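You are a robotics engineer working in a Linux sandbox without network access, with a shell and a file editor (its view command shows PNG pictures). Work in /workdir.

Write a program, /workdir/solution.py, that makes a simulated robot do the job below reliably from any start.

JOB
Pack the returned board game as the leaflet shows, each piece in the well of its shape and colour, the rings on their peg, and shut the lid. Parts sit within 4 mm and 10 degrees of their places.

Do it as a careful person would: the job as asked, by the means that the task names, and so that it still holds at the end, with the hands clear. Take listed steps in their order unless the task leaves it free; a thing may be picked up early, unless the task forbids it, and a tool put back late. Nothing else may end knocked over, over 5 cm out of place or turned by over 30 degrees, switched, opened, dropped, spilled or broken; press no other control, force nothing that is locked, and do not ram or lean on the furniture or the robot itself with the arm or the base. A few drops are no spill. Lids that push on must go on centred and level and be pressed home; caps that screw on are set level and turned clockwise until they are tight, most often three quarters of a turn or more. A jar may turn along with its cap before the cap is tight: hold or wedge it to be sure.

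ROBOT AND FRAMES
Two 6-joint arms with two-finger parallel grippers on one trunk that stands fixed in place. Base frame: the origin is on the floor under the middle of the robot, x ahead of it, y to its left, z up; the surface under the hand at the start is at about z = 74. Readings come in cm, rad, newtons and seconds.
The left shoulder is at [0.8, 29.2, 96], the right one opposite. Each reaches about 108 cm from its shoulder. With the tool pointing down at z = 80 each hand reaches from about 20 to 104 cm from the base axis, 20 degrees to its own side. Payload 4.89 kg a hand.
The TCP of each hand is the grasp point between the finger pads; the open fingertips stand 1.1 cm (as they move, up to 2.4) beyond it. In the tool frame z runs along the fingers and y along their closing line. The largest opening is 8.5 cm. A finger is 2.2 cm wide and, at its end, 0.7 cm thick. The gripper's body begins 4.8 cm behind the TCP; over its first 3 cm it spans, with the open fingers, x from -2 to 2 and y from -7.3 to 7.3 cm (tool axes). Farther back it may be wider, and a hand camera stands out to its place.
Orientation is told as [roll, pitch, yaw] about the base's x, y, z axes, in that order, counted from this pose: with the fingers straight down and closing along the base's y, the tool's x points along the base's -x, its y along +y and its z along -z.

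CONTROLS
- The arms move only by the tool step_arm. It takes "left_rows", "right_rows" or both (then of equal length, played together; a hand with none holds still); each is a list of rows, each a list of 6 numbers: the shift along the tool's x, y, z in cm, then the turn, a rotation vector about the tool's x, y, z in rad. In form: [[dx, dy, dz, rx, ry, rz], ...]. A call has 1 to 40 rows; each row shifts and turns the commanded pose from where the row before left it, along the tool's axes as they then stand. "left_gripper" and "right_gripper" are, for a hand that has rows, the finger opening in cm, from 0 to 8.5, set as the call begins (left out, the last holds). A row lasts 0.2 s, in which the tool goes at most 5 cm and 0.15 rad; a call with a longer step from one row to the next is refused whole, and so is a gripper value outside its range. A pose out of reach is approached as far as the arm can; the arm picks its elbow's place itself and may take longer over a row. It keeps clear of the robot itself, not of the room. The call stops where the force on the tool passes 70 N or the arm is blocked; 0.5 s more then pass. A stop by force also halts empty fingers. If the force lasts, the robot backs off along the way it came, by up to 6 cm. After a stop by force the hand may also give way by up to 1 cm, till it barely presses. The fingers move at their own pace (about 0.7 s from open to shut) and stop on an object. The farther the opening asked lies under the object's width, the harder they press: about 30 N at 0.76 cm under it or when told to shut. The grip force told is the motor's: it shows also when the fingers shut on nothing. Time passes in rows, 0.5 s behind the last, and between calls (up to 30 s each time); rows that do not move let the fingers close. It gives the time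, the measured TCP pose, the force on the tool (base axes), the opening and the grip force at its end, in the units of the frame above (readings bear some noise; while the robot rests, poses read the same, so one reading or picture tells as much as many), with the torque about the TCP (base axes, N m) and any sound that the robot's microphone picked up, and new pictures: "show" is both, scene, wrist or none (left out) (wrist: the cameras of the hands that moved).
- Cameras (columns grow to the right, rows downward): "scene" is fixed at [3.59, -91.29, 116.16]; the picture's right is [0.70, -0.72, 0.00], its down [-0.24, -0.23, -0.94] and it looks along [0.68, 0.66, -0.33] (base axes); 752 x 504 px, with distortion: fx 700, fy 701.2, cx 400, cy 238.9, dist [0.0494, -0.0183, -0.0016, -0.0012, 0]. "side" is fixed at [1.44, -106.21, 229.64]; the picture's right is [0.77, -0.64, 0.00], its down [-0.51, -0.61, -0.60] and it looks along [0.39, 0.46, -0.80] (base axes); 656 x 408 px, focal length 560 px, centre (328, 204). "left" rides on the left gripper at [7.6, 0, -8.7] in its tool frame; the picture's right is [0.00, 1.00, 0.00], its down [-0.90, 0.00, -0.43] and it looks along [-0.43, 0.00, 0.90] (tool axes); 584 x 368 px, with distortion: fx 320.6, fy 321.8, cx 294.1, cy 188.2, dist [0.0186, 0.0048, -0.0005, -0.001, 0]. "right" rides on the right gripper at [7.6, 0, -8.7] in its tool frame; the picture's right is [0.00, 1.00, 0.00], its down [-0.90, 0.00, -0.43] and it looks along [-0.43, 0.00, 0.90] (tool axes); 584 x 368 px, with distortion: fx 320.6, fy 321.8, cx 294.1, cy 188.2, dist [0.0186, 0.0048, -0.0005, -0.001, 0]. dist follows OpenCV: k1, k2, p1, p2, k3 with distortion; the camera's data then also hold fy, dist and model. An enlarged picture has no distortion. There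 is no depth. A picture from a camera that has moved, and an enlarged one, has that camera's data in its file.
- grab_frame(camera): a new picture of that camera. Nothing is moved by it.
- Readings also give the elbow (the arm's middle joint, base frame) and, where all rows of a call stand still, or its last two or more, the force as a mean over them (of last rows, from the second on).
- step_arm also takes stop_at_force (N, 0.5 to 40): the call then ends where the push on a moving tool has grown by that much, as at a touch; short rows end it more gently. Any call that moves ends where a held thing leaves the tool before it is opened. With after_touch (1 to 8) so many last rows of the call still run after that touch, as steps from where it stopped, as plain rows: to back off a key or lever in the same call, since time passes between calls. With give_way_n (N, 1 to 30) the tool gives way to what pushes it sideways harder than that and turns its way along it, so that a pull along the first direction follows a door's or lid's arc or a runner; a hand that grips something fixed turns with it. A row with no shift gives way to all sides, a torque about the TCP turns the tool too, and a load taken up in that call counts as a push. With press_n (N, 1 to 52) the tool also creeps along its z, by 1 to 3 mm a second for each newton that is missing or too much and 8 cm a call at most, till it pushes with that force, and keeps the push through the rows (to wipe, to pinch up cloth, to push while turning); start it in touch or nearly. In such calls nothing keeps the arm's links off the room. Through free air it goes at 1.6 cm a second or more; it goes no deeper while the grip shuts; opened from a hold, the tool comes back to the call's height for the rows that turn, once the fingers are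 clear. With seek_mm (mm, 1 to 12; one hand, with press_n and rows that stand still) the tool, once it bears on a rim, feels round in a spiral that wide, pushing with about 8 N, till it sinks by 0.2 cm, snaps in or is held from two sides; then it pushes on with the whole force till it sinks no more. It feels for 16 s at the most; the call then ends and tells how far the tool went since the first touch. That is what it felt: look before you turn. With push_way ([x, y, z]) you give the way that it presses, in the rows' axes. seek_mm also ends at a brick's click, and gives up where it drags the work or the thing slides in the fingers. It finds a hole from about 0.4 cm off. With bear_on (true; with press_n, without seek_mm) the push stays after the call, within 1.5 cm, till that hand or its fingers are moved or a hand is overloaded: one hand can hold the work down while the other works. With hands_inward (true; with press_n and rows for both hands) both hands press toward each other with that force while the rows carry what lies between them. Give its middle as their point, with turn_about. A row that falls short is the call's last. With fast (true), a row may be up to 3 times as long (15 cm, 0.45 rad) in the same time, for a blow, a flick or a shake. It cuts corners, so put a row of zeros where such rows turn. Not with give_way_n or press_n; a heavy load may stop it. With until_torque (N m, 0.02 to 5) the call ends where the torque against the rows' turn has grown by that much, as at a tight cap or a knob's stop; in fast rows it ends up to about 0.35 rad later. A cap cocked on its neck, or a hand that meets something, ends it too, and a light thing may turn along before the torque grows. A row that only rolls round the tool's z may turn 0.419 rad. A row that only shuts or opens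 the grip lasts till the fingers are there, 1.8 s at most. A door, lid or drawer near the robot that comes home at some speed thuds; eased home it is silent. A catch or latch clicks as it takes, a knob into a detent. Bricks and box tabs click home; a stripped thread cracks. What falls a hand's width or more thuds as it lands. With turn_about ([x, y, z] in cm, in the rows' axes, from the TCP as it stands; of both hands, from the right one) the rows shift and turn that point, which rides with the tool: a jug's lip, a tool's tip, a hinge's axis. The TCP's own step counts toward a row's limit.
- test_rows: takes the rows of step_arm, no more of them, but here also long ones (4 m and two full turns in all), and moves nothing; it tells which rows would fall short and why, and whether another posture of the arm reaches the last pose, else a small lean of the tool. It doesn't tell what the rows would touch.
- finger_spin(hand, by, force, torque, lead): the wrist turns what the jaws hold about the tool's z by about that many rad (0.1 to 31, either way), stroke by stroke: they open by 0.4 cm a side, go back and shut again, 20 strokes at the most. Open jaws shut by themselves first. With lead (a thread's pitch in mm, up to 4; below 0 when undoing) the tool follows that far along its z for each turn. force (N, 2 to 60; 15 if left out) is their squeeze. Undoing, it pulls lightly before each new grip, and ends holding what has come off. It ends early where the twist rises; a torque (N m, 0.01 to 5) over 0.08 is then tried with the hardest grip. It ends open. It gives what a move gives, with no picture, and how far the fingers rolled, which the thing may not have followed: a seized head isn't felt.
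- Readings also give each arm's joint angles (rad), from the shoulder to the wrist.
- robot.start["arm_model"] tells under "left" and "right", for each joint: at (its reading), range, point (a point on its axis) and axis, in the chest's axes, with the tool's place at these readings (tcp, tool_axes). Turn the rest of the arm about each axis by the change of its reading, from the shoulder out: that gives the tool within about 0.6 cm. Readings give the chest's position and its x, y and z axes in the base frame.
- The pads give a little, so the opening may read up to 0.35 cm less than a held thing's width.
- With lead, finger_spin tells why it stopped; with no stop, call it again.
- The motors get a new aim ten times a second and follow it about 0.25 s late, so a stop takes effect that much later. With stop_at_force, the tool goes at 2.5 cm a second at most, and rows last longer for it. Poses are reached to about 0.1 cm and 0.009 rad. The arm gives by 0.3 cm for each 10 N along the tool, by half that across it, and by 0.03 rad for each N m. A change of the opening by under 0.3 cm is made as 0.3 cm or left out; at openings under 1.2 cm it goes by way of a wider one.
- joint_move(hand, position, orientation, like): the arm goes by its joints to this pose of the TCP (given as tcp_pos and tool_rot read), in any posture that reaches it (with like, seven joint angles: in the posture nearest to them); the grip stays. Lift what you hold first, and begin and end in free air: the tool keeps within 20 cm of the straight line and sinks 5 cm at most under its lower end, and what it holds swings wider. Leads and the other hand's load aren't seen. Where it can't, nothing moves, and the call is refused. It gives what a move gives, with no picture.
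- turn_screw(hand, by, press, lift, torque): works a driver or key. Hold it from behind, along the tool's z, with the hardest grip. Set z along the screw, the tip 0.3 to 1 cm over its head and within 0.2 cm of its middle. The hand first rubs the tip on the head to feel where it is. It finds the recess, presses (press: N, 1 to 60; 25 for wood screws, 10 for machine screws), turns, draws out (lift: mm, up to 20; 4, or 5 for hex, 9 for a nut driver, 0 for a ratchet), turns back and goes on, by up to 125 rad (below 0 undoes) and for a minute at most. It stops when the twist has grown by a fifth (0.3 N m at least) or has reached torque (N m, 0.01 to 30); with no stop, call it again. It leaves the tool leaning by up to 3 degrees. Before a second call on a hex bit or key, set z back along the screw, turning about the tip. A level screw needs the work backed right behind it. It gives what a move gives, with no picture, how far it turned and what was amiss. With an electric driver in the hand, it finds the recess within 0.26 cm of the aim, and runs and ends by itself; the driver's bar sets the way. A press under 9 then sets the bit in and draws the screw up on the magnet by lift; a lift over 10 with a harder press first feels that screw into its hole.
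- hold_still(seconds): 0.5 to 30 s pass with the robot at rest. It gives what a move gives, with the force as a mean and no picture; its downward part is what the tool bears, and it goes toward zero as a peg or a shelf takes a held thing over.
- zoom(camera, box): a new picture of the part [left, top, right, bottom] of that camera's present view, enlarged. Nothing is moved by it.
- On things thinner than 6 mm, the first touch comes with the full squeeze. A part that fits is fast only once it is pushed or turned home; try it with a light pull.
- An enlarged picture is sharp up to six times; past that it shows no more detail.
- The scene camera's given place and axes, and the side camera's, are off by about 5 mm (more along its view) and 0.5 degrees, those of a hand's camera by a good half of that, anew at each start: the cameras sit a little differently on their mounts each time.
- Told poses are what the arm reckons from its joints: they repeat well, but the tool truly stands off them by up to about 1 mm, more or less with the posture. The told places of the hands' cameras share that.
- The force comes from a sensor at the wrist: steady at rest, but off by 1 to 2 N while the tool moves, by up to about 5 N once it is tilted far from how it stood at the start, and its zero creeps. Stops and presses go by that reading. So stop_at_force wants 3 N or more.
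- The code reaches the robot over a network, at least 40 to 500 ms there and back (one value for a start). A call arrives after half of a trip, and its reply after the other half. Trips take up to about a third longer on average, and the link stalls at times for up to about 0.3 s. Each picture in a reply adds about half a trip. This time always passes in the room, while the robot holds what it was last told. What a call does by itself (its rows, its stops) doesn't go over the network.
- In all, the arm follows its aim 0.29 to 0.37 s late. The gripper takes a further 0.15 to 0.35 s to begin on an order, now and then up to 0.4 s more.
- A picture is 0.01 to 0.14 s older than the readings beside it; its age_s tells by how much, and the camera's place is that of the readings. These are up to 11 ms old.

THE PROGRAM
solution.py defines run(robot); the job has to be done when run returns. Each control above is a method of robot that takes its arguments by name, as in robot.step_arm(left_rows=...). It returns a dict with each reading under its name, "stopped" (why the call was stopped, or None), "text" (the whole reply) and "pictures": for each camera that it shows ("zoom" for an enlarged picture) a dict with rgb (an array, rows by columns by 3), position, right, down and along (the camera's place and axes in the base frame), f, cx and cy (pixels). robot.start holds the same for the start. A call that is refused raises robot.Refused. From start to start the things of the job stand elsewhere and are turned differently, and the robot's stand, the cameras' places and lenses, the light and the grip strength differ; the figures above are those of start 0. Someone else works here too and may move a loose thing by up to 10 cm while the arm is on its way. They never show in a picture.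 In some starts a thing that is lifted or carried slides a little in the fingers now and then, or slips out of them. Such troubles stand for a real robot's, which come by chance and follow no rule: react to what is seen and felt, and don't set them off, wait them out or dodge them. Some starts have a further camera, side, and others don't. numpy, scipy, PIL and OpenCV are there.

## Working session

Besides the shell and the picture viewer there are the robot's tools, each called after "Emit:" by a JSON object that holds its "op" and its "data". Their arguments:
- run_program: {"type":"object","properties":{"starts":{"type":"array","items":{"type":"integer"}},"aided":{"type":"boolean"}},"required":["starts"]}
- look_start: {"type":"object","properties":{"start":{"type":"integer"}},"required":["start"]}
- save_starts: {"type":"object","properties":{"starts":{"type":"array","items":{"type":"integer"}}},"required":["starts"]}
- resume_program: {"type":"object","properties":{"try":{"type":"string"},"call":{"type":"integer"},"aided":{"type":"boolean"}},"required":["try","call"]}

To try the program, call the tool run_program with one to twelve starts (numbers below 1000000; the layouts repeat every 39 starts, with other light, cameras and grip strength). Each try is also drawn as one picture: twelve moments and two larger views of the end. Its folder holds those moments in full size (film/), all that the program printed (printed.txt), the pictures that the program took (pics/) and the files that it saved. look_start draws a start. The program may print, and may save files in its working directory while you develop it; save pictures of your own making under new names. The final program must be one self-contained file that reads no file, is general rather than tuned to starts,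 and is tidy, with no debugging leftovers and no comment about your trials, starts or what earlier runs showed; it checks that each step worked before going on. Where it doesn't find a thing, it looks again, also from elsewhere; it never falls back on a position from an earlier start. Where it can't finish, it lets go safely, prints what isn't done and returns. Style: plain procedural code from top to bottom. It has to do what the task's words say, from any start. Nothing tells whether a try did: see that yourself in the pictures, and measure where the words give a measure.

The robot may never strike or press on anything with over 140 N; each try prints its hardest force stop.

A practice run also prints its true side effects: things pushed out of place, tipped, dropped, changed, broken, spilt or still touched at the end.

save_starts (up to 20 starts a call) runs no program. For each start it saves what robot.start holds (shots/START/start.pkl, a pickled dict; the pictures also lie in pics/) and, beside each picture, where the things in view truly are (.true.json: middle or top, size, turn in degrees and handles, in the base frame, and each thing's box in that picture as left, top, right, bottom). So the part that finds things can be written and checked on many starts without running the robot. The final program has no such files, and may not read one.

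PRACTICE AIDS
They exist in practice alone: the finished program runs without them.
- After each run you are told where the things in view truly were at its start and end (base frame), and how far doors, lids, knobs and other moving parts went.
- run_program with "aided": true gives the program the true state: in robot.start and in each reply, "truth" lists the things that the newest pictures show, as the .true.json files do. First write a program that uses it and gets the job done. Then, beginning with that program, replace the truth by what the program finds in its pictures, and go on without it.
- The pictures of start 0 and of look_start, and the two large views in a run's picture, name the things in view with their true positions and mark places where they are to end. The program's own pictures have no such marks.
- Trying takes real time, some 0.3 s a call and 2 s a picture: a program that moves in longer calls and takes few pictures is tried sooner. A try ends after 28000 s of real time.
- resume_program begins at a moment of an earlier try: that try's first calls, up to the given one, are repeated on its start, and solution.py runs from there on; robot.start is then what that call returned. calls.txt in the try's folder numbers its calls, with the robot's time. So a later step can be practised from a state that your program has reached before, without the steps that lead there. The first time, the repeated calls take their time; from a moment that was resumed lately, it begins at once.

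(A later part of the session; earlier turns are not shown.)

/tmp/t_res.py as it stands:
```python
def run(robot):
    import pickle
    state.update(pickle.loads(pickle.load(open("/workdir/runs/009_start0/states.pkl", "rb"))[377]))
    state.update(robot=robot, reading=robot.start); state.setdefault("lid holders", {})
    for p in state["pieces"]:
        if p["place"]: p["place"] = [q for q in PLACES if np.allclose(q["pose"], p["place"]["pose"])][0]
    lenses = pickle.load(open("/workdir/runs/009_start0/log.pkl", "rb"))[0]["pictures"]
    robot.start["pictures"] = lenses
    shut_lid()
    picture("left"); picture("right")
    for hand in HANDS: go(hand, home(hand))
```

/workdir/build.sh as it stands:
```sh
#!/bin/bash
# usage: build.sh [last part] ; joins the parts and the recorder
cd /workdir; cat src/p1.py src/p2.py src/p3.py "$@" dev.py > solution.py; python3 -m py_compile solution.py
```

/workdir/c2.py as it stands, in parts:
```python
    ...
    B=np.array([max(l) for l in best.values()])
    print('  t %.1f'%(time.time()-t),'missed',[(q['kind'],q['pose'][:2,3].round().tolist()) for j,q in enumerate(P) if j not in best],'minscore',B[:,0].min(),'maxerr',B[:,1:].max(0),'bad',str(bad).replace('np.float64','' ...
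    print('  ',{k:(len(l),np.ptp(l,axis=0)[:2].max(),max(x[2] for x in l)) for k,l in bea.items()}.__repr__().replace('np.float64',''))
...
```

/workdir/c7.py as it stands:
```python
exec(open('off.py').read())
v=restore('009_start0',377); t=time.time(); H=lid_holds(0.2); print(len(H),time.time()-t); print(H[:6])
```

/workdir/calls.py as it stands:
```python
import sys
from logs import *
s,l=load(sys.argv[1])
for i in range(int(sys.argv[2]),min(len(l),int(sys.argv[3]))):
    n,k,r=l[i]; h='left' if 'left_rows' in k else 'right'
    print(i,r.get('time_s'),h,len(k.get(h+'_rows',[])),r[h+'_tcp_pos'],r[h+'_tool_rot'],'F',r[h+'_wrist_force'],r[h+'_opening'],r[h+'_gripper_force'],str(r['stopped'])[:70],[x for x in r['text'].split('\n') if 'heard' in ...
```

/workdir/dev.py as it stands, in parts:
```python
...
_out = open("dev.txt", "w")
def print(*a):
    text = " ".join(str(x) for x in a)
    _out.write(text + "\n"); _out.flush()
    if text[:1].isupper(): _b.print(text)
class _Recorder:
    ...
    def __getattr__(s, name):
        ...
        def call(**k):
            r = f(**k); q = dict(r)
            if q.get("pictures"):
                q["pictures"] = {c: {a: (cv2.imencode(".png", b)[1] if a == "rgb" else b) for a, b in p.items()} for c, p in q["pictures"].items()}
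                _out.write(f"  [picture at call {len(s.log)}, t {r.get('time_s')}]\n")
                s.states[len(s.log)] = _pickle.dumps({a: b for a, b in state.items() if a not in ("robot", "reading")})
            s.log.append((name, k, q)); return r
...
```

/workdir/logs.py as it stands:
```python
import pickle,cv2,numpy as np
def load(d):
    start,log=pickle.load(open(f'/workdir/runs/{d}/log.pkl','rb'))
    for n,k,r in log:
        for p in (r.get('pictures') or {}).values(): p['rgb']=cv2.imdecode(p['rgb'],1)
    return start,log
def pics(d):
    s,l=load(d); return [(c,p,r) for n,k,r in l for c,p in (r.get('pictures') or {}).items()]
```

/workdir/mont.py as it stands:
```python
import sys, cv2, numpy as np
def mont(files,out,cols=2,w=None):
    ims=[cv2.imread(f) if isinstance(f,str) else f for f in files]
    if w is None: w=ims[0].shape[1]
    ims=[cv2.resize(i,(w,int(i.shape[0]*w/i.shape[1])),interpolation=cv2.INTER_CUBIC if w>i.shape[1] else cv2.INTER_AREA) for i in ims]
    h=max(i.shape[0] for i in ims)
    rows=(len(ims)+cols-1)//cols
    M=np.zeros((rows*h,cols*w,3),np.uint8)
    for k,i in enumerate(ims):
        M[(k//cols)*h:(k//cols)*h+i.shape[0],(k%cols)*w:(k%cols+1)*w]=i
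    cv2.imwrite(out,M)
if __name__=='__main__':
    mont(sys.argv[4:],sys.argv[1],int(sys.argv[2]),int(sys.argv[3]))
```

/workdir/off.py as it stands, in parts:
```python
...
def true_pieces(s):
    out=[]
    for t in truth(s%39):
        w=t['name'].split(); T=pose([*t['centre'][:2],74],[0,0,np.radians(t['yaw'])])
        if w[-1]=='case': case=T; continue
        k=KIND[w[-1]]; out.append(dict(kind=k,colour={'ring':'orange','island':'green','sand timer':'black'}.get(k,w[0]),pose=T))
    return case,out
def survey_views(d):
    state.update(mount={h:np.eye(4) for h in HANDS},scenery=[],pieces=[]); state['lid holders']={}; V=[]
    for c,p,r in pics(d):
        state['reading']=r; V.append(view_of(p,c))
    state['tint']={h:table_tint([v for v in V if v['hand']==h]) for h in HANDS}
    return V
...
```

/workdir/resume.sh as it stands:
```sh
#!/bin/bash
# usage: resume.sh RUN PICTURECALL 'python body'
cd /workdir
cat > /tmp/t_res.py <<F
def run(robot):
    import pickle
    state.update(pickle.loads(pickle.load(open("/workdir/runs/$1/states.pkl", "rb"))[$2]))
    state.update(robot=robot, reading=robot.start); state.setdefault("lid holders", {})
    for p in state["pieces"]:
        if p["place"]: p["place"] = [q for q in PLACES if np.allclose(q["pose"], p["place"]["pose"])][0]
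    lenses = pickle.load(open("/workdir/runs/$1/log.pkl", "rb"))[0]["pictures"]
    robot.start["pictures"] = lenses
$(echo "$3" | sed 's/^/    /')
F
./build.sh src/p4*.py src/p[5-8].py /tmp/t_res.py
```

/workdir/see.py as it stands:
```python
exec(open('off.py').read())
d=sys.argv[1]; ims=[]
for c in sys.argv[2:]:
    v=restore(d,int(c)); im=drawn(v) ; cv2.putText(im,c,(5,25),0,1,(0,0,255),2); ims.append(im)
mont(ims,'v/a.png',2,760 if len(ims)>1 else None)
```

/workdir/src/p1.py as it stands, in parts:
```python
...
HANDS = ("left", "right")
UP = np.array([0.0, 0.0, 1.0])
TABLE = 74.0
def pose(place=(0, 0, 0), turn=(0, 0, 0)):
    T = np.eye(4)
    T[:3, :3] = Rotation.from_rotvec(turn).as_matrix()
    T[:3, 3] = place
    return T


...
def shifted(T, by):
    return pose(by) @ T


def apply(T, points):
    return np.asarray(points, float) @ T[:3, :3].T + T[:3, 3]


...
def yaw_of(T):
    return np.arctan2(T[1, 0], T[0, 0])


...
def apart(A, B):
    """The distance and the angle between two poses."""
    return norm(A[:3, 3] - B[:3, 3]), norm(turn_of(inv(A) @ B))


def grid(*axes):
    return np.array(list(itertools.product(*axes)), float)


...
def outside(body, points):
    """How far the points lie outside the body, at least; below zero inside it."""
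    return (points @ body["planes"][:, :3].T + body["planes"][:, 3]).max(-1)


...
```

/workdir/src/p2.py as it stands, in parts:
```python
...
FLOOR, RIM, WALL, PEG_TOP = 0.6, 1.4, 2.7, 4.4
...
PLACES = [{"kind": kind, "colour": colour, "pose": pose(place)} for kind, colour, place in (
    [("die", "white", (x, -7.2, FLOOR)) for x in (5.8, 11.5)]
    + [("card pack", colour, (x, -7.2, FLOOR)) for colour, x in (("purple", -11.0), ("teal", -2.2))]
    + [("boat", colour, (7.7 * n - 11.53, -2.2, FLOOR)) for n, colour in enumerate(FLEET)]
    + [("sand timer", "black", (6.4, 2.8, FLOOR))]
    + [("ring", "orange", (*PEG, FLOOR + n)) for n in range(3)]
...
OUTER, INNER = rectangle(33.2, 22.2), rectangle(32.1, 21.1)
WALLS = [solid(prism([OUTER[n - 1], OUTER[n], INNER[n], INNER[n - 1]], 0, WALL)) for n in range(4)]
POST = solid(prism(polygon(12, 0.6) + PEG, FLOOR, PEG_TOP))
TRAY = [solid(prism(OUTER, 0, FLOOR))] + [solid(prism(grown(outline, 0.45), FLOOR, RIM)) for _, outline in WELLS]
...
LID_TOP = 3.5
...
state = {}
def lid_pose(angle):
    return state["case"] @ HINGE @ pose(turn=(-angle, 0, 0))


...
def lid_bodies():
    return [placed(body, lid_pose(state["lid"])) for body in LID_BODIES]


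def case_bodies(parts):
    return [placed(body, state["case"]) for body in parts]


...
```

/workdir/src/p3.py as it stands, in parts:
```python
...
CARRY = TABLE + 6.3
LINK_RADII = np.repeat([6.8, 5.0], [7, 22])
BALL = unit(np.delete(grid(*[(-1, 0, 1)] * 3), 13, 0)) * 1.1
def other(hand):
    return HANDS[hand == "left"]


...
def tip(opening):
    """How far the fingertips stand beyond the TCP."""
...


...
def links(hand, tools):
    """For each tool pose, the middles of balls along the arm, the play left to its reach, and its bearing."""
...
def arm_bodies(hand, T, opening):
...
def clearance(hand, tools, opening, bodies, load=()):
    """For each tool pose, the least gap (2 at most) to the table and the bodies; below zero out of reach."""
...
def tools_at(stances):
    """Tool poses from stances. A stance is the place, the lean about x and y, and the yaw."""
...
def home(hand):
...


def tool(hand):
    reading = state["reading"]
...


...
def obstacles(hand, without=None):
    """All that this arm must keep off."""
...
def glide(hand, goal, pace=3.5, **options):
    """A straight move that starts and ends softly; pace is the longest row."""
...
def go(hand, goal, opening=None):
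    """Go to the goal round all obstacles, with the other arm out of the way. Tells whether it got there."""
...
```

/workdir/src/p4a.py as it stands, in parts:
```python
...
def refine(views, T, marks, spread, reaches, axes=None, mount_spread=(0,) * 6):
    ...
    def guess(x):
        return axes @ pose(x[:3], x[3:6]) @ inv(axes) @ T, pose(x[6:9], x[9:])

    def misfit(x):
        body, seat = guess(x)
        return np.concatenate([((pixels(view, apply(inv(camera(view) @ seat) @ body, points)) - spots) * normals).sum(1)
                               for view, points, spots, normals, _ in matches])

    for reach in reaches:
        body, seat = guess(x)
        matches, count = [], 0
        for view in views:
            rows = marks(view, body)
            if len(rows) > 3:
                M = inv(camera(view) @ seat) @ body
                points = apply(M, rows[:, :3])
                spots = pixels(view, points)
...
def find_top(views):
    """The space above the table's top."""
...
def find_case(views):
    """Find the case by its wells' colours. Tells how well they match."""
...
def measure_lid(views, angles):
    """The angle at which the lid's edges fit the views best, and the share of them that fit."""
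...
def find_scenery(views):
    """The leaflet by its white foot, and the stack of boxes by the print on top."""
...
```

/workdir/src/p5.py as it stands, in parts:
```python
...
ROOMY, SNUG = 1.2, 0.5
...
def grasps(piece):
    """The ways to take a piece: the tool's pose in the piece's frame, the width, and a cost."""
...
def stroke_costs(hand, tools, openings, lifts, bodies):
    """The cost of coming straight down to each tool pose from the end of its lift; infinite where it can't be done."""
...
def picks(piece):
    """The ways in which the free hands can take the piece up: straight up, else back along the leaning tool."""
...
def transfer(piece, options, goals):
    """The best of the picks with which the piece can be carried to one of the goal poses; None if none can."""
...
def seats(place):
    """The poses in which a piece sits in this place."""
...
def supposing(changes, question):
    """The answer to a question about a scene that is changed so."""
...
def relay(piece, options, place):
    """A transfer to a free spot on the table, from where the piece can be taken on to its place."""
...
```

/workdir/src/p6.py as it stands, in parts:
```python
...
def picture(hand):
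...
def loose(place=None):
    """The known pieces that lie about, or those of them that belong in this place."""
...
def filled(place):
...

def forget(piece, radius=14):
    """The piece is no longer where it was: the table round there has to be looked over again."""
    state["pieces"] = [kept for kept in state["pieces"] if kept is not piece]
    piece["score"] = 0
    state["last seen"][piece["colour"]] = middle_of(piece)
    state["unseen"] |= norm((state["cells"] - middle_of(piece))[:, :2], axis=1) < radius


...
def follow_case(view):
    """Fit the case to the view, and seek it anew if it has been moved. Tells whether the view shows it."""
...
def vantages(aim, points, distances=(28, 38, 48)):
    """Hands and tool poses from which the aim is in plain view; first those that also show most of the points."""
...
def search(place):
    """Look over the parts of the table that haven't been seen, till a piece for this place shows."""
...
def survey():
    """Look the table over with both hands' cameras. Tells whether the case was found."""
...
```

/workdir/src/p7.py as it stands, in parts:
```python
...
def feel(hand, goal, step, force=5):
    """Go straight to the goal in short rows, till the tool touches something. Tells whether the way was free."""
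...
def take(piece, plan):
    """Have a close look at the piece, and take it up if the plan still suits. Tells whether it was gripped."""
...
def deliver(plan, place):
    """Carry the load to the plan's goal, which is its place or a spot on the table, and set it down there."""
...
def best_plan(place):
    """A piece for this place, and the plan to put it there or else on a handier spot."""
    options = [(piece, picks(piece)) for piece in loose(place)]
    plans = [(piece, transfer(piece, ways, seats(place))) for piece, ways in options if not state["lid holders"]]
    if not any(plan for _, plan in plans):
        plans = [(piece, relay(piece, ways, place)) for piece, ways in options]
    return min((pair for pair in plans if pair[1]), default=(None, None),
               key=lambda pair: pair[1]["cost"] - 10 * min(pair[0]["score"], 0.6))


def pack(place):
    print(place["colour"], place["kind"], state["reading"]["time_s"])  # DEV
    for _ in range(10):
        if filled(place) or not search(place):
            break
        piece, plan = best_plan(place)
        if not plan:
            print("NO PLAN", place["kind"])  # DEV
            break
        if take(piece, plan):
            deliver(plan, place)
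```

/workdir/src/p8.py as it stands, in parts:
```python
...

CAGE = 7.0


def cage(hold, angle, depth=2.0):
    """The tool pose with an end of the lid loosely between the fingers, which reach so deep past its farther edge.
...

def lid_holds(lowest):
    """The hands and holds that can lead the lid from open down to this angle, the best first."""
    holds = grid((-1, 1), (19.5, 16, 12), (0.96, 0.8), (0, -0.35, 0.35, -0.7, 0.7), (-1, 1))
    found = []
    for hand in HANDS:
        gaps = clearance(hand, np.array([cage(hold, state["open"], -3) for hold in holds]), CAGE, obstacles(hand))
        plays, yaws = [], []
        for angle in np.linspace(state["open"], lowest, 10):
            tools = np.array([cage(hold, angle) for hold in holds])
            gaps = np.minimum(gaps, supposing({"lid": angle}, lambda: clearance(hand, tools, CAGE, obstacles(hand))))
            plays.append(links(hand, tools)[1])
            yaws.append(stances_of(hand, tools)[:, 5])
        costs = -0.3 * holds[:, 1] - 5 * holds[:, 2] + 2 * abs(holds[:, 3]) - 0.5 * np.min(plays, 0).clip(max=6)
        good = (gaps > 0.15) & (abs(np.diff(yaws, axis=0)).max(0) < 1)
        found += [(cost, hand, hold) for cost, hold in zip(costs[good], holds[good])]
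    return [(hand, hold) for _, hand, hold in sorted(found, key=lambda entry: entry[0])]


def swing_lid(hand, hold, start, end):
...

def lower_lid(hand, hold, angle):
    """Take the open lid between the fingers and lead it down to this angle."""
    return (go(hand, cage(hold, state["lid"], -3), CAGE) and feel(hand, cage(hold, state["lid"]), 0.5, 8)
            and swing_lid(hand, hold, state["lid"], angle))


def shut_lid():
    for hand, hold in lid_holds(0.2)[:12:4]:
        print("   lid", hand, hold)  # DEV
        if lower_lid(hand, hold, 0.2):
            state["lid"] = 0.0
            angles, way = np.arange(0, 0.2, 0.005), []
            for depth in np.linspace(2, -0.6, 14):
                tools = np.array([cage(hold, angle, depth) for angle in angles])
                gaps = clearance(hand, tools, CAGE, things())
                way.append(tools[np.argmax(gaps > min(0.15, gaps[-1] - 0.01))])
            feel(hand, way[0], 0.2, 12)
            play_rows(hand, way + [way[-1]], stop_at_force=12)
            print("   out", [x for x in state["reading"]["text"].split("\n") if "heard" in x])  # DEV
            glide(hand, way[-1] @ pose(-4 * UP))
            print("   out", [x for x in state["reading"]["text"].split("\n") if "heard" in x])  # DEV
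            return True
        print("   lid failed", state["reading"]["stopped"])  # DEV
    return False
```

```bash
cd /workdir && export OMP_NUM_THREADS=1; cat runs/011_start0/dev.txt; python3 calls.py 011_start0 0 12;  python3 see.py 011_start0 7 8
```

```text
   lid left [-1.   19.5   0.96  0.35  1.  ]
   out ['heard: thud']
   out []
  [picture at call 7, t 993.4]
  [picture at call 8, t 994.6]
Took 66 s real, 12 calls
0 956.9 right 27 [40.16, -52.11, 106.12] [-0.002, 0.002, -0.398] F [-0.2, 0.0, 0.9] 2.76 0.0 None []
1 964.8 left 35 [91.54, 4.77, 94.96] [-0.557, -0.827, -0.521] F [-1.2, 0.4, -2.9] 7.0 0.0 None []
2 967.8 left 11 [92.9, -0.32, 94.35] [-0.555, -0.827, -0.521] F [-1.1, 0.6, -3.0] 7.0 0.0 None []
3 984.1 left 38 [63.61, -0.46, 82.6] [0.965, 0.025, -2.801] F [-1.6, 0.4, -4.0] 7.04 0.6 None []
4 986.5 left 7 [63.33, -0.39, 81.55] [0.962, 0.072, -2.845] F [-1.9, 0.7, -4.6] 7.04 0.6 None []
5 990.7 left 15 [62.99, 2.11, 79.6] [0.943, 0.168, -2.907] F [-1.2, 0.5, -2.9] 7.0 0.1 None ['heard: thud']
6 992.4 left 4 [61.76, 5.16, 81.88] [0.951, 0.171, -2.915] F [-1.5, 0.1, -3.1] 7.0 0.1 None []
7 993.4 left 1 [61.76, 5.15, 81.86] [0.949, 0.171, -2.915] F [-1.8, 0.2, -3.2] 7.0 0.0 None []
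8 994.6 right 1 [40.17, -52.1, 106.12] [-0.002, 0.002, -0.398] F [-0.3, -0.3, 1.1] 2.76 0.0 None []
9 1003.6 left 40 [41.68, 48.32, 103.89] [-0.08, -0.018, 0.125] F [-0.9, -0.5, -0.7] 7.0 0.0 None []
10 1006.4 left 10 [40.04, 51.98, 105.99] [0.0, 0.002, 0.403] F [-1.2, -0.8, -0.3] 7.0 0.0 None []
11 1007.9 right 3 [40.03, -51.98, 106.0] [-0.002, 0.002, -0.398] F [-0.1, -0.3, 0.7] 2.76 0.1 None []
```

View /workdir/runs/011_start0/film.png

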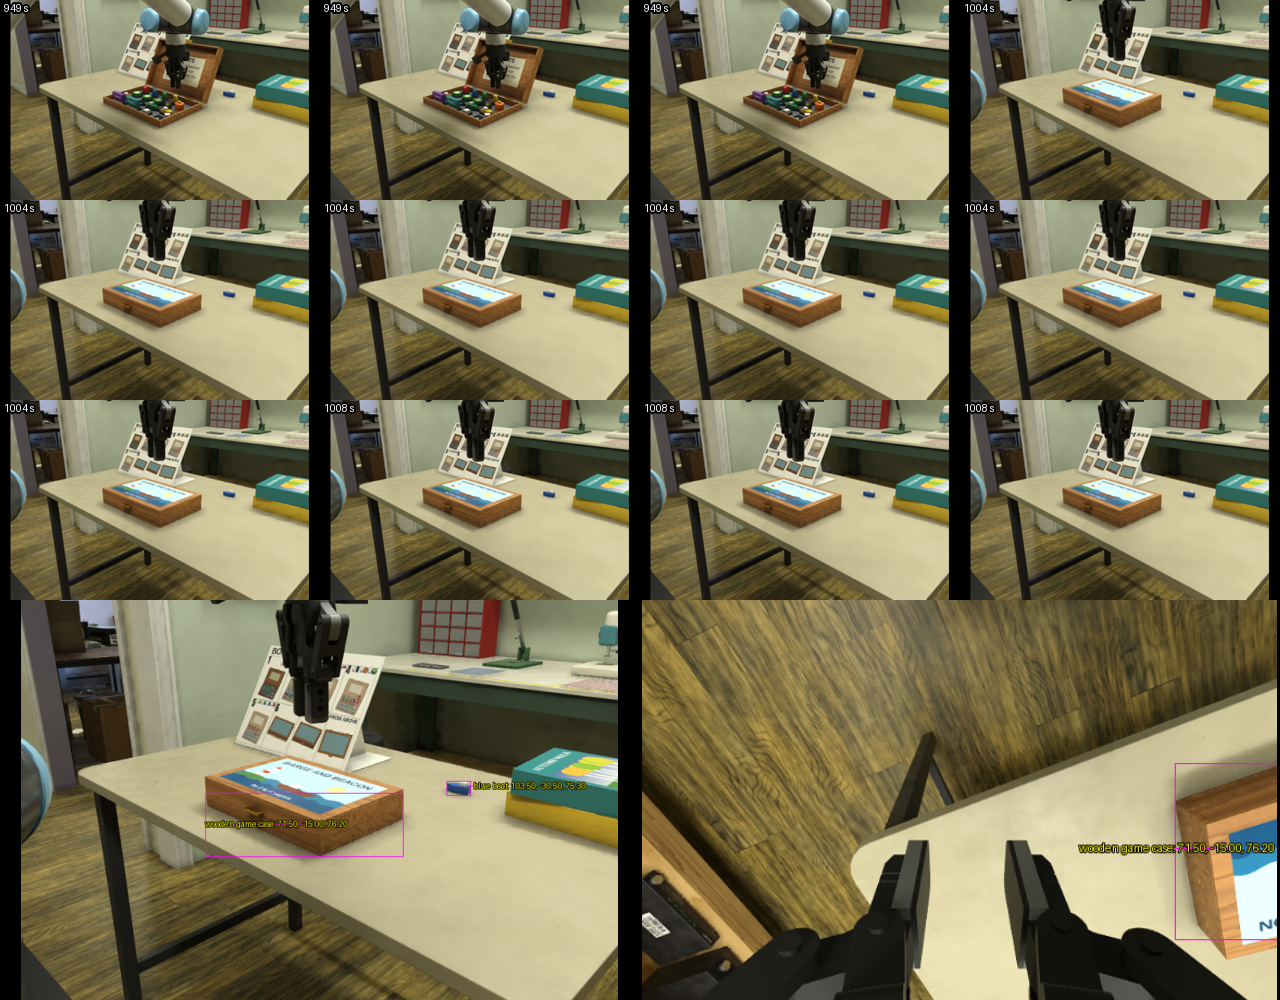

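```bash
cd /workdir && export OMP_NUM_THREADS=1; python3 - <<'E'
s=open('src/p8.py').read()
a=s.index('def shut_lid')
s=s[:a]+'''def ease_home(hand, hold):
    """Slide the lower fingertip down past the wall's edge, so that it bears the lid till the gap has closed."""
    end, along, _, _, flip = hold
    T = cage(hold, AJAR)
    ends = apply(inv(T) @ lid_pose(0), [(end * OUTER[2, 0], -along + aside, 0) for aside in (-5, 5)])
    edge = np.array([ends[0] + (ends[1] - ends[0]) * (x - ends[0, 0]) / (ends[1] - ends[0])[0] for x in (-1.1, 1.1)])
    _, y, z = edge[edge[:, 2].argmin()]
    last = T @ pose((0, y + flip * (CAGE / 2 - 0.6), z - tip(CAGE)))
    return (feel(hand, T @ pose((z - tip(CAGE)) * UP), 0.2, 12) and feel(hand, last, 0.1, 12)
            and glide(hand, last @ pose(-4 * UP)))


def lid_is_shut():
    """Touch the lid near its front edge, and tell by the height whether it is shut."""
    tools = tools_at([[*apply(state["case"], (x, y, WALL + LID_TOP + tip(0) + 2)), 0, 0, yaw]
                      for y in (-8, -2) for x in (0, -11, 11) for yaw in (0, np.pi / 2)])
    choices = [(hand, T) for hand in HANDS for T in tools[clearance(hand, tools, 0, obstacles(hand)) > 1]]
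    for hand, T in sorted(choices, key=lambda choice: apart(tool(choice[0]), home(choice[0]))[0] < 2)[:3]:
        if go(hand, shifted(T, 3 * UP), 0):
            feel(hand, shifted(T, -2.6 * UP), 0.2, 4)
            gap = tool(hand)[2, 3] - (T[2, 3] - 2)
            print("   gap", gap)  # DEV
            glide(hand, shifted(T, 6 * UP))
            return abs(gap) < 0.4
    return False


def shut_lid():
    for hand, hold in lid_holds(AJAR)[:12:4]:
        print("   lid", hand, hold)  # DEV
        if lower_lid(hand, hold, AJAR):
            state["lid"] = 0.0
            print("   eased", ease_home(hand, hold))
            return lid_is_shut()
        print("LID failed", state["reading"]["stopped"])  # DEV
    return False


'''
s=s.replace("CAGE = 7.0\n","CAGE, AJAR = 7.0, 0.2\n")
open('src/p8.py','w').write(s)
s=open('dev.py').read()
s=s.replace('''            if q.get("pictures"):''','''            if "heard" in r["text"]: _out.write(f"  <call {len(s.log)}: {[x for x in r['text'].splitlines() if 'heard' in x]}>\\n")
            if r.get("stopped") and "as much as was asked" not in r["stopped"]: _out.write(f"  <call {len(s.log)}: {r['stopped'][:90]}>\\n")
            if q.get("pictures"):''')
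open('dev.py','w').write(s)
E
./resume.sh 009_start0 377 'print("Shut", shut_lid())'
```

```text
(no output)
```

Emit:
{"op": "resume_program", "data": {"try": "009_start0", "call": 378}}

```text
start 0: the program ran to its end; ended at 1014 s after 11 calls; force stops 0; side effects: none; picture: runs/012_start0/film.png
truly, at the start (base frame, cm): wooden game case middle [71.5, -15.0, 76.2], turned -90.0 degrees; purple card pack middle [61.4, 21.5, 76.1], turned 69.0 degrees; teal card pack middle [78.1, -55.4, 76.1], turned 179.0 degrees; white die middle [84.0, 6.4, 74.9], turned -100.0 degrees; white die middle [70.0, 6.5, 74.9], turned -115.0 degrees; red boat middle [55.5, 4.1, 75.3], turned -101.0 degrees; blue boat middle [103.5, -30.5, 75.3], turned 103.0 degrees; green boat middle [80.3, 16.1, 75.3], turned 93.0 degrees; yellow boat middle [60.6, -61.8, 75.3], turned 124.0 degrees; island tile middle [54.5, -10.8, 74.9], turned -28.0 degrees; island tile middle [64.7, -38.4, 74.9], turned -59.0 degrees; island tile middle [73.3, 16.1, 74.9], turned 96.0 degrees; life ring middle [87.8, 16.2, 74.5], turned -134.0 degrees; life ring middle [71.7, 24.6, 74.5], turned 10.0 degrees; life ring middle [58.3, -45.3, 74.5], turned 139.0 degrees; sand timer middle [74.0, -50.0, 76.2], turned -94.0 degrees
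truly, at the end (base frame, cm): wooden game case middle [71.5, -15.0, 76.2], turned -90.0 degrees; white die middle [66.8, -28.9, 75.5], turned -45.0 degrees; white die middle [64.3, -20.8, 75.5], turned -90.0 degrees; red boat middle [69.3, -3.6, 75.9], turned -90.0 degrees; blue boat middle [103.5, -30.5, 75.3], turned 103.0 degrees; green boat middle [69.3, -19.0, 75.9], turned -90.0 degrees; yellow boat middle [69.4, -26.6, 75.9], turned -90.0 degrees; island tile middle [74.4, -3.3, 75.5], turned -30.0 degrees; life ring middle [75.5, -26.7, 77.1], turned -118.0 degrees; sand timer middle [74.3, -21.5, 76.8], turned -90.0 degrees; yellow beacon middle [79.2, -21.2, 76.7], turned 110.0 degrees; game case lid middle [71.4, -15.0, 79.5], turned to -0.0 degrees (shut 0.0, open 115.0)
truly, parts that move: game case lid turns from 0 (shut) to 115 (open) degrees: -0 at the start, -0 to -0 on the way, -0 at the end
Shut True
Took 72 s real, 11 calls
```

```bash
cd /workdir && export OMP_NUM_THREADS=1; cat runs/012_start0/dev.txt; python3 calls.py 012_start0 3 12
```

```text
   lid left [-1.   19.5   0.96  0.35  1.  ]
   eased True
   gap 0.13736939860697817
Shut True
Took 72 s real, 11 calls
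3 984.1 left 38 [63.67, -0.28, 82.67] [0.96, 0.032, -2.813] F [-1.6, 1.0, -4.3] 7.04 0.6 None []
4 985.4 left 1 [63.54, -0.23, 82.82] [0.964, 0.026, -2.808] F [-0.6, 1.5, -5.2] 7.04 0.7 None []
5 993.1 left 34 [62.96, 1.63, 80.08] [0.956, 0.023, -2.806] F [-1.3, 0.1, -2.9] 7.0 0.0 None []
6 994.7 left 4 [61.81, 4.65, 82.31] [0.96, 0.026, -2.81] F [-1.6, 0.1, -3.0] 7.0 0.0 None []
7 998.6 left 14 [60.8, -0.39, 86.62] [0.363, -0.461, -2.157] F [-1.4, 0.4, -2.1] 0.0 24.3 None []
8 1005.6 left 31 [63.53, -15.0, 87.66] [-0.002, 0.007, 0.0] F [-1.0, -0.3, -0.3] 0.0 24.4 None []
9 1012.1 left 29 [63.59, -15.02, 82.76] [0.004, 0.0, 0.0] F [-1.2, -0.2, 0.9] 0.0 20.0 stopped in row 29 (left hand): the force on the tool changed by as muc []
10 1014.1 left 6 [63.51, -14.95, 90.61] [-0.004, 0.002, 0.0] F [-1.2, -0.3, -0.6] 0.0 24.0 None []
```

```bash
cd /workdir && export OMP_NUM_THREADS=1; cat > c4.py <<'E'
exec(open('off.py').read())
def setup(s):
    V=survey_views(f'008_start{s}'); state['lid']=np.radians(115); find_case(V); state['scenery']=find_scenery(V); state['top']=find_top(V)
    state['case'],P=true_pieces(s); state['lid']=state['open']=np.radians(115); state['lid holders']={}; state['load']=dict.fromkeys(HANDS)
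    state['reading']=pickle.load(open(f'shots/{s}/start.pkl','rb')); state['pieces']=P
    for p in P: p['place']=None; p['score']=1
    cells=grid(np.arange(40,135,2),np.arange(-90,90,2),[TABLE+1]); state['cells']=cells[outside(state['top'],cells)<-1]; state['unseen']=np.zeros(len(state['cells']),bool)
if __name__=='__main__':
  for s in map(int,sys.argv[1:]):
    setup(s); t=time.time(); H=lid_holds(0.2); print(s,'holds',len(H),{(h,x[0]) for h,x in H})
    for p in list(state['pieces']):
        place=[q for q in PLACES if (q['kind'],q['colour'])==(p['kind'],p['colour'])][0]
        o=picks(p); plan=transfer(p,o,seats(place)) or relay(p,o,place)
        if plan: continue
        res=[]
        for a in (90,75,62): res.append(len(supposing({'lid':np.radians(a)},lambda:picks(p))))
        seen=set()
        for h,x in H:
            if (h,x[0],x[4]) in seen: continue
            seen.add((h,x[0],x[4]))
            for low in (0.38,0.2):
                o2=supposing({'lid':low,'lid holders':{h:cage(x,low)}},lambda:(len(picks(p)),bool(relay(p,picks(p),place))))
                res.append((h[0],int(x[0]),low,*o2))
        print('  ',p['kind'],p['pose'][:2,3],apply(inv(state['case']),p['pose'][:3,3]).round()[:2],len(o),res,flush=True)
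E
(timeout 560 python3 c4.py 1 2 6 7 9 11 > o1.txt &  timeout 560 python3 c4.py 17 23 30 33 34 38 > o2.txt; wait); cat o1.txt o2.txt | sed 's/np.float64//g'
```

```text
1 holds 12 {('left', (-1.0)), ('right', (-1.0))}
2 holds 10 {('right', (1.0)), ('left', (1.0))}
   sand timer [ 71.5 -17.5] [ 1. 17.] 0 [4, 12, 28, ('l', 1, 0.38, 51, True), ('l', 1, 0.2, 54, True), ('r', 1, 0.38, 21, True), ('r', 1, 0.2, 29, True), ('l', 1, 0.38, 51, True), ('l', 1, 0.2, 54, True)]
6 holds 10 {('left', (-1.0)), ('right', (1.0))}
7 holds 10 {('left', (-1.0)), ('right', (1.0))}
   ring [90.8  7.1] [-12.  18.] 0 [0, 0, 0, ('l', -1, 0.38, 2, True), ('l', -1, 0.2, 4, True), ('l', -1, 0.38, 2, True), ('l', -1, 0.2, 4, True), ('r', 1, 0.38, 9, True), ('r', 1, 0.2, 26, True)]
   ring [ 92.9 -20. ] [15. 20.] 0 [0, 1, 5, ('l', -1, 0.38, 91, True), ('l', -1, 0.2, 106, True), ('l', -1, 0.38, 91, True), ('l', -1, 0.2, 106, True), ('r', 1, 0.38, 0, False), ('r', 1, 0.2, 0, False)]
9 holds 14 {('right', (1.0)), ('left', (1.0))}
11 holds 10 {('right', (1.0)), ('left', (1.0))}
   boat [68.2 -3.2] [24. -7.] 91 [82, 84, 86, ('r', 1, 0.38, 0, False), ('r', 1, 0.2, 0, False), ('l', 1, 0.38, 0, False), ('l', 1, 0.2, 0, False)]
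17 holds 10 {('right', (1.0)), ('left', (-1.0))}
   die [90.4 12.4] [-12.  19.] 0 [0, 2, 12, ('l', -1, 0.38, 2, True), ('l', -1, 0.2, 2, True), ('r', 1, 0.38, 36, True), ('r', 1, 0.2, 39, True), ('r', 1, 0.38, 36, True), ('r', 1, 0.2, 39, True), ('l', -1, 0.38, 2, True), ('l', -1, 0.2, 2, True)]
   ring [87.4 -1.7] [ 2. 17.] 0 [0, 0, 0, ('l', -1, 0.38, 10, True), ('l', -1, 0.2, 15, True), ('r', 1, 0.38, 4, True), ('r', 1, 0.2, 7, True), ('r', 1, 0.38, 4, True), ('r', 1, 0.2, 7, True), ('l', -1, 0.38, 10, True), ('l', -1, 0.2, 15, True)]
23 holds 6 {('right', (1.0)), ('left', (-1.0))}
   island [110.1 -24. ] [25. 28.] 0 [0, 0, 0, ('l', -1, 0.38, 0, False), ('l', -1, 0.2, 0, False), ('l', -1, 0.38, 0, False), ('l', -1, 0.2, 0, False), ('r', 1, 0.38, 0, False), ('r', 1, 0.2, 0, False), ('r', 1, 0.38, 0, False), ('r', 1, 0.2, 0, False)]
30 holds 12 {('right', (1.0)), ('left', (-1.0))}
   boat [90.7 -3.8] [-6. 19.] 0 [0, 0, 0, ('l', -1, 0.38, 13, True), ('l', -1, 0.2, 19, True), ('l', -1, 0.38, 13, True), ('l', -1, 0.2, 19, True), ('r', 1, 0.38, 10, True), ('r', 1, 0.2, 11, True)]
33 holds 6 {('right', (1.0)), ('left', (-1.0))}
   island [101.3  -7.5] [13. 20.] 0 [0, 0, 0, ('l', -1, 0.38, 2, True), ('l', -1, 0.2, 2, True), ('l', -1, 0.38, 2, True), ('l', -1, 0.2, 2, True), ('r', 1, 0.38, 0, False), ('r', 1, 0.2, 0, False), ('r', 1, 0.38, 0, False), ('r', 1, 0.2, 0, False)]
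34 holds 13 {('left', (1.0)), ('right', (-1.0))}
38 holds 15 {('left', (1.0)), ('right', (-1.0))}
```

```bash
cd /workdir && export OMP_NUM_THREADS=1; cat > c8.py <<'E'
exec(open('c4.py').read().split("if __name__")[0])
def report(p,T):
    G=grasps({**p,'pose':T}); tools=T@np.array([g for g,_,_ in G])
    for h in HANDS:
        play=links(h,tools)[1]; print(h,'in reach',(play>0).sum(),'of',len(G),'best',play.max().round(1))
        rows=[]
        for i in np.flatnonzero(play>0):
            w=round(G[i][1]+.5,1); c=[clearance(h,tools[i:i+1],w,b)[0] for b in ([],lid_bodies(),state['scenery'],case_bodies(WALLS+[POST]+TRAY),arm_bodies(other(h),home(other(h)),8.5))]
            rows.append([min(c),play[i],*tools[i,:3,2],tools[i,2,0],G[i][1],*c])
        for r in sorted(rows,key=lambda r:-r[0])[:5]: print('   ',np.round(r,2))
setup(11); print(state['case'][:3,3]); p=dict(kind='boat'); state['pieces']=[]; report(p,seats(PLACES[4])[0]); print(seats(PLACES[4])[0][:3,3],seats(PLACES[15])[0][:3,3]); report(dict(kind='beacon'),seats(PLACES[15])[0])
setup(23); p=[p for p in state['pieces'] if p['pose'][0,3]>108][0]; report(p,p['pose']); print([b['corners'][:,:2].round().tolist() for b in state['scenery']][1])
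E
python3 c8.py; python3 -c "
from mont import mont
mont(['shots/11/pics/000_scene.png','shots/23/pics/000_scene.png'],'v/a.png',2,640)"
```

```text
[ 91.  -12.7  74. ]
left in reach 0 of 68 best -5.1
right in reach 6 of 68 best 4.2
    [-1.3   0.26  0.53 -0.05 -0.85  0.53  2.    1.57 -1.3   1.57  0.17  1.57]
    [-1.3   0.91  0.53 -0.05 -0.85 -0.53  2.    1.57 -1.3   1.57  0.17  1.57]
    [-2.32  2.63  0.64 -0.06 -0.77 -0.64  2.    1.57 -2.32  1.57  0.17  1.57]
    [-3.56  3.74  0.74 -0.06 -0.67 -0.74  2.    1.57 -3.56  1.57  0.17  1.57]
    [-4.83  4.16  0.83 -0.07 -0.56 -0.83  2.    0.05 -4.83  0.05 -1.35  0.05]
[102.68 -11.51  74.6 ] [102.09 -21.3   74.6 ]
left in reach 0 of 408 best -7.2
right in reach 79 of 408 best 8.9
    [-3.41  2.57  0.53 -0.37 -0.77 -0.64  2.3   1.6  -3.41  1.6   0.2   1.6 ]
    [-3.41  2.57  0.53 -0.37 -0.77  0.64  2.3   1.6  -3.41  1.6   0.2   1.6 ]
    [-3.46  1.46  0.43 -0.3  -0.85  0.53  2.3   1.61 -3.46  1.61  0.21  1.61]
    [-3.46  1.46  0.43 -0.3  -0.85 -0.53  2.3   1.61 -3.46  1.61  0.21  1.61]
    [-3.58  3.14  0.61 -0.43 -0.67  0.74  2.3   1.6  -3.58  1.6   0.2   1.6 ]
left in reach 0 of 204 best -15.9
right in reach 9 of 204 best 1.9
    [-2.37  1.88  0.82  0.09 -0.56 -0.83  4.17 -0.66 -0.66 -2.37 -0.66 -0.66]
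    [-2.37  1.27  0.74  0.08 -0.67 -0.74  4.17  1.    1.   -2.37  1.    1.  ]
    [-2.6   1.71  0.89  0.09 -0.44 -0.9   4.17 -2.6  -2.6  -2.6  -2.6  -2.6 ]
    [-4.89  0.07  0.6   0.44 -0.67  0.74  3.64  0.99  0.99 -4.89  0.99  0.99]
    [-4.89  0.07  0.6   0.44 -0.67 -0.74  3.64  0.99  0.99 -4.89  0.99  0.99]
[[102.0, -60.0], [126.0, -58.0], [124.0, -28.0], [100.0, -30.0], [102.0, -60.0], [126.0, -58.0], [124.0, -28.0], [100.0, -30.0]]
```

View /workdir/v/a.png

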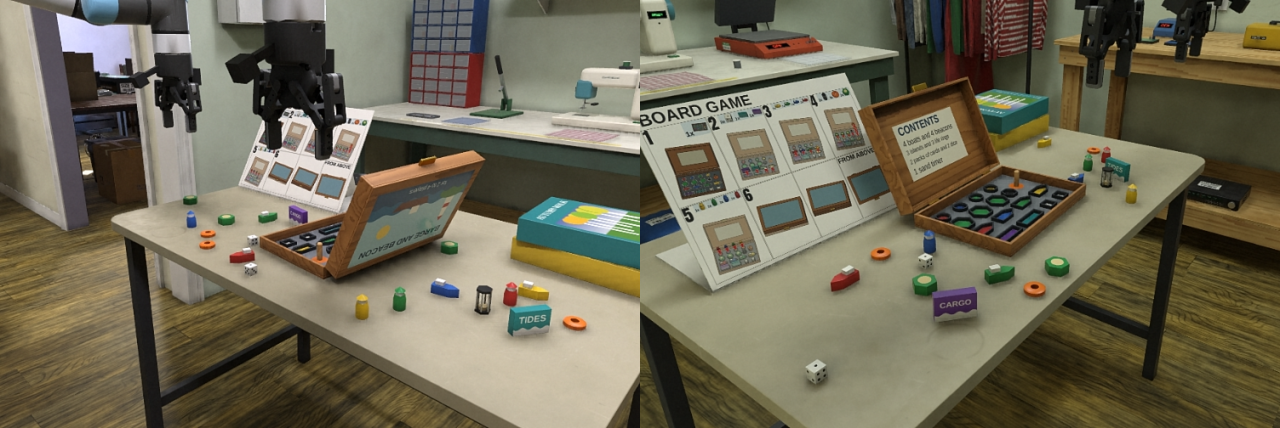

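```bash
cd /workdir && export OMP_NUM_THREADS=1; cat > c9.py <<'E'
exec(open('off.py').read())
def well_ok(place):
    p=dict(kind=place['kind'],pose=seats(place)[0]); G=grasps(p); best=np.inf
    for h in HANDS:
        tools=p['pose']@np.array([g for g,_,_ in G]); op=np.array([w+SNUG for _,w,_ in G]).round(1)
        c=stroke_costs(h,tools,op,np.tile(UP*5.7,(len(G),1)),obstacles(h))+[c for _,_,c in G]; best=min(best,c.min())
    return best
if __name__=='__main__':
  for s in map(int,sys.argv[1:]):
    state['case'],P=true_pieces(s); state.update({'lid':np.radians(115),'open':np.radians(115),'lid holders':{},'scenery':[],'pieces':[]}); state['reading']=pickle.load(open(f'shots/{s}/start.pkl','rb'))
    bad=[]
    for n,pl in enumerate(PLACES):
        c=well_ok(pl)
        if c>6: bad.append((n,round(c,1)))
        state['pieces'].append(dict(kind=pl['kind'],pose=seats(pl)[0]))
    state['pieces']=P; H=lid_holds(0.2); far=[]
    for p in P:
        if not picks(p):
            n=max([len(supposing({'lid':0.25,'lid holders':{h:cage(x,0.25)}},lambda:picks(p))) for h,x in {(h,x[0],x[4]):(h,x) for h,x in H[::-1]}.values()]+[0])
            far.append((p['kind'],p['pose'][:2,3].round().tolist(),n))
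    print(s,state['case'][:2,3],round(np.degrees(yaw_of(state['case']))),len(H),bad,far,flush=True)
E
(timeout 560 python3 c9.py $(seq 0 19) > o1.txt &  timeout 560 python3 c9.py $(seq 20 38) > o2.txt; wait); cat o1.txt o2.txt | sed 's/np.float64//g' | grep -v '\[\] \[\]'
```

```text
0 [ 71.5 -15. ] -90 12 [] [('boat', [104.0, -30.0], 7)]
2 [72.3 -0.2] 180 10 [] [('sand timer', [72.0, -18.0], 53)]
3 [ 77.7 -13.3] -94 5 [] [('boat', [104.0, -28.0], 11)]
4 [73.5 -5.7] -91 12 [] [('sand timer', [94.0, -22.0], 32)]
7 [73.1 -5.1] -89 10 [] [('ring', [91.0, 7.0], 28), ('ring', [93.0, -20.0], 116)]
11 [ 91.  -12.7] 175 10 [(4, inf), (12, (6.3)), (15, inf)] []
17 [70.8  0.3] -91 10 [] [('die', [90.0, 12.0], 37), ('ring', [87.0, -2.0], 15)]
18 [74.6 -6. ] -83 10 [] [('die', [98.0, 13.0], 16)]
21 [78.1 -5.5] -89 5 [] [('boat', [100.0, -20.0], 1)]
22 [77.6 -2.6] -87 8 [] [('boat', [95.0, 18.0], 9)]
24 [73.   0.4] -92 12 [] [('die', [93.0, 16.0], 41), ('boat', [96.0, -12.0], 11)]
30 [ 71.5 -10. ] -90 12 [] [('boat', [91.0, -4.0], 16)]
33 [81.5  5. ] -90 6 [] [('island', [101.0, -8.0], 2)]
35 [73.7  4.7] -95 9 [] [('boat', [93.0, 17.0], 11)]
```

```bash
cd /workdir && export OMP_NUM_THREADS=1; python3 - <<'E'
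s=open('src/p8.py').read()
s=s.replace("CAGE, AJAR = 7.0, 0.2\n","CAGE, AJAR = 7.0, 0.2\n")
a=s.index('def lower_lid'); b=s.index('def ease_home')
s=s[:a]+'''def lower_lid(hand, hold):
    """Take the open lid between the fingers and lead it down till it is ajar. Tells whether it is seen to be so."""
    if not (go(hand, cage(hold, state["lid"], -3), CAGE) and feel(hand, cage(hold, state["lid"]), 0.5, 8)):
        return False
    swing_lid(hand, hold, state["lid"], AJAR)
    view = picture(hand)
    print("   ajar", measure_lid([view], [AJAR - 0.04]), follow_case(view))  # DEV
    state["lid"], state["lid holders"] = AJAR, {hand: tool(hand)}
    return True


def raise_lid(hand, hold):
    """Lead the lid back till the lower finger has pushed it open, and let go of it."""
    angles = state["open"] + np.arange(0, 0.4, 0.01)
    edge = apply(lid_pose(state["open"] - 0.02), (hold[0] * OUTER[2, 0], -hold[1], 0))
    slack = [hold[4] * apply(inv(cage(hold, angle)), edge)[1] + CAGE / 2 for angle in angles]
    go(other(hand), home(other(hand)))
    swing_lid(hand, hold, AJAR, angles[np.argmin(np.abs(slack))])
    glide(hand, tool(hand) @ pose(-6 * UP))
    state["lid"], state["lid holders"] = state["open"] - 0.02, {}
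    angle, support = measure_lid([picture(hand)], state["open"] - np.array([0, 0.1, 0.2]))
    print("   raised", np.degrees(angle), support)  # DEV
    if support > 0.4:
        state["lid"] = angle


def clear_behind(place):
    """One hand holds the lid low, while the other brings out what the open lid hides or bars."""
    barred = [later for later in PLACES if not filled(later) and any(not picks(piece) for piece in loose(later))]
    behind = state["cells"][state["unseen"] & (norm(state["cells"] - apply(state["case"], (0, 19, 1)), axis=1) < 24)
                            & (apply(inv(state["case"]), state["cells"])[:, 1] > 14)]
    stuck = [piece for piece in loose() if not picks(piece)]
    best = 0, None, None
    for hand, hold in {(hand, *hold[[0, 3, 4]]): (hand, hold) for hand, hold in lid_holds()[::-1]}.values():
        scene = {"lid": AJAR, "lid holders": {hand: cage(hold, AJAR)}}
        merit = sum(supposing(scene, lambda: min(len(picks(piece)), 30) ** 0.3) * (5 if piece["kind"] == place["kind"] else 1)
                    for piece in stuck)
        if not loose(place) and len(behind):
            merit += 5 * supposing(scene, lambda: min(len(vantages(behind.mean(0), behind)), 30) ** 0.3)
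        best = max(best, (merit * (1 + hold[1] / 200), hand, hold), key=lambda entry: entry[0])
    _, hand, hold = best
    print("   behind", len(stuck), len(behind), best)  # DEV
    if not hand or not lower_lid(hand, hold):
        return False
    for _ in range(10):
        search(place)
        stuck = supposing({"lid": state["open"], "lid holders": {}}, lambda: [piece for piece in loose() if not picks(piece)])
        plans = ((piece, wanted, relay(piece, picks(piece), wanted)) for piece in stuck for wanted in places_for(piece)[:1])
        piece, wanted, plan = next((entry for entry in plans if entry[2]), (None, None, None))
        if not plan:
            break
        if take(piece, plan):
            deliver(plan, wanted)
    raise_lid(hand, hold)
    return True


'''+s[b:]
s=s.replace('''    barred = [later for later in PLACES if not filled(later) and any(not picks(piece) for piece in loose(later))]\n''','')
s=s.replace('''def lid_holds(lowest):
    """The hands and holds that can lead the lid from open down to this angle, the best first."""''','''def lid_holds():
    """The hands and holds that can lead the open lid down till it is ajar, the best first."""''').replace("state[\"open\"], lowest, 10","state[\"open\"], AJAR, 10")
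s=s.replace("lid_holds(AJAR)","lid_holds()").replace('''        if lower_lid(hand, hold, AJAR):
            state["lid"] = 0.0
''','''        if lower_lid(hand, hold):
            state["lid"], state["lid holders"] = 0.0, {}
''')
open('src/p8.py','w').write(s)
s=open('src/p7.py').read()
s=s[:s.index('def pack')]
s=s.replace(''' for piece, ways in options if not state["lid holders"]]''',''' for piece, ways in options]''')
open('src/p7.py','w').write(s)
s=open('src/p6.py').read()
s=s.replace('''def forget(''','''def places_for(piece):
    return [place for place in PLACES if not filled(place) and (piece["kind"], piece["colour"]) == (place["kind"], place["colour"])]


def forget(''')
open('src/p6.py','w').write(s)
s=open('src/p3.py').read()
s=s.replace("np.repeat([6.8, 5.0], [7, 22])","np.repeat([6.8, 4.7], [7, 22])")
open('src/p3.py','w').write(s)
E
sed -i 's/lid_holds(0.2)/lid_holds()/' c4.py c9.py c7.py
cat > src/p9.py <<'E'
# ---------------------------------------------------------------- the job

def pack(place):
    print(place["colour"], place["kind"], state["reading"]["time_s"])  # DEV
    sessions = 0
    for _ in range(12):
        if filled(place):
            break
        piece, plan = best_plan(place) if search(place) else (None, None)
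        if plan:
            if take(piece, plan):
                deliver(plan, place)
        else:
            print("   no plan", [(piece["pose"][:2, 3].round(), round(piece["score"], 2)) for piece in loose(place)])  # DEV
            sessions += 1
            if sessions > 2 or not clear_behind(place):
                break


def run(robot):
    state.update(robot=robot, reading=robot.start, pieces=[], scenery=[], tint={}, dropped=set(), lid=np.radians(115),
                 mount={hand: np.eye(4) for hand in HANDS}, load=dict.fromkeys(HANDS))
    state.update({"lid holders": {}, "last seen": {}})
    survey()
    print(len(state["pieces"]), "pieces")  # DEV
    for place in PLACES:
        pack(place)
    for place in PLACES:
        if not filled(place):
            print(f"Not done: the {place['colour']} {place['kind']} is not in its place.")
    if not shut_lid():
        print("Not done: the lid is not shut.")
    for hand in HANDS:
        go(hand, home(hand))
E
cat > mk.sh <<'E'
#!/bin/bash
cd /workdir; ./build.sh src/p4*.py src/p[5-9].py
E
chmod +x mk.sh; ./mk.sh; sed -i 's#src/p\[5-8\].py /tmp#src/p[5-9].py /tmp#' resume.sh
```

```text
(no output)
```

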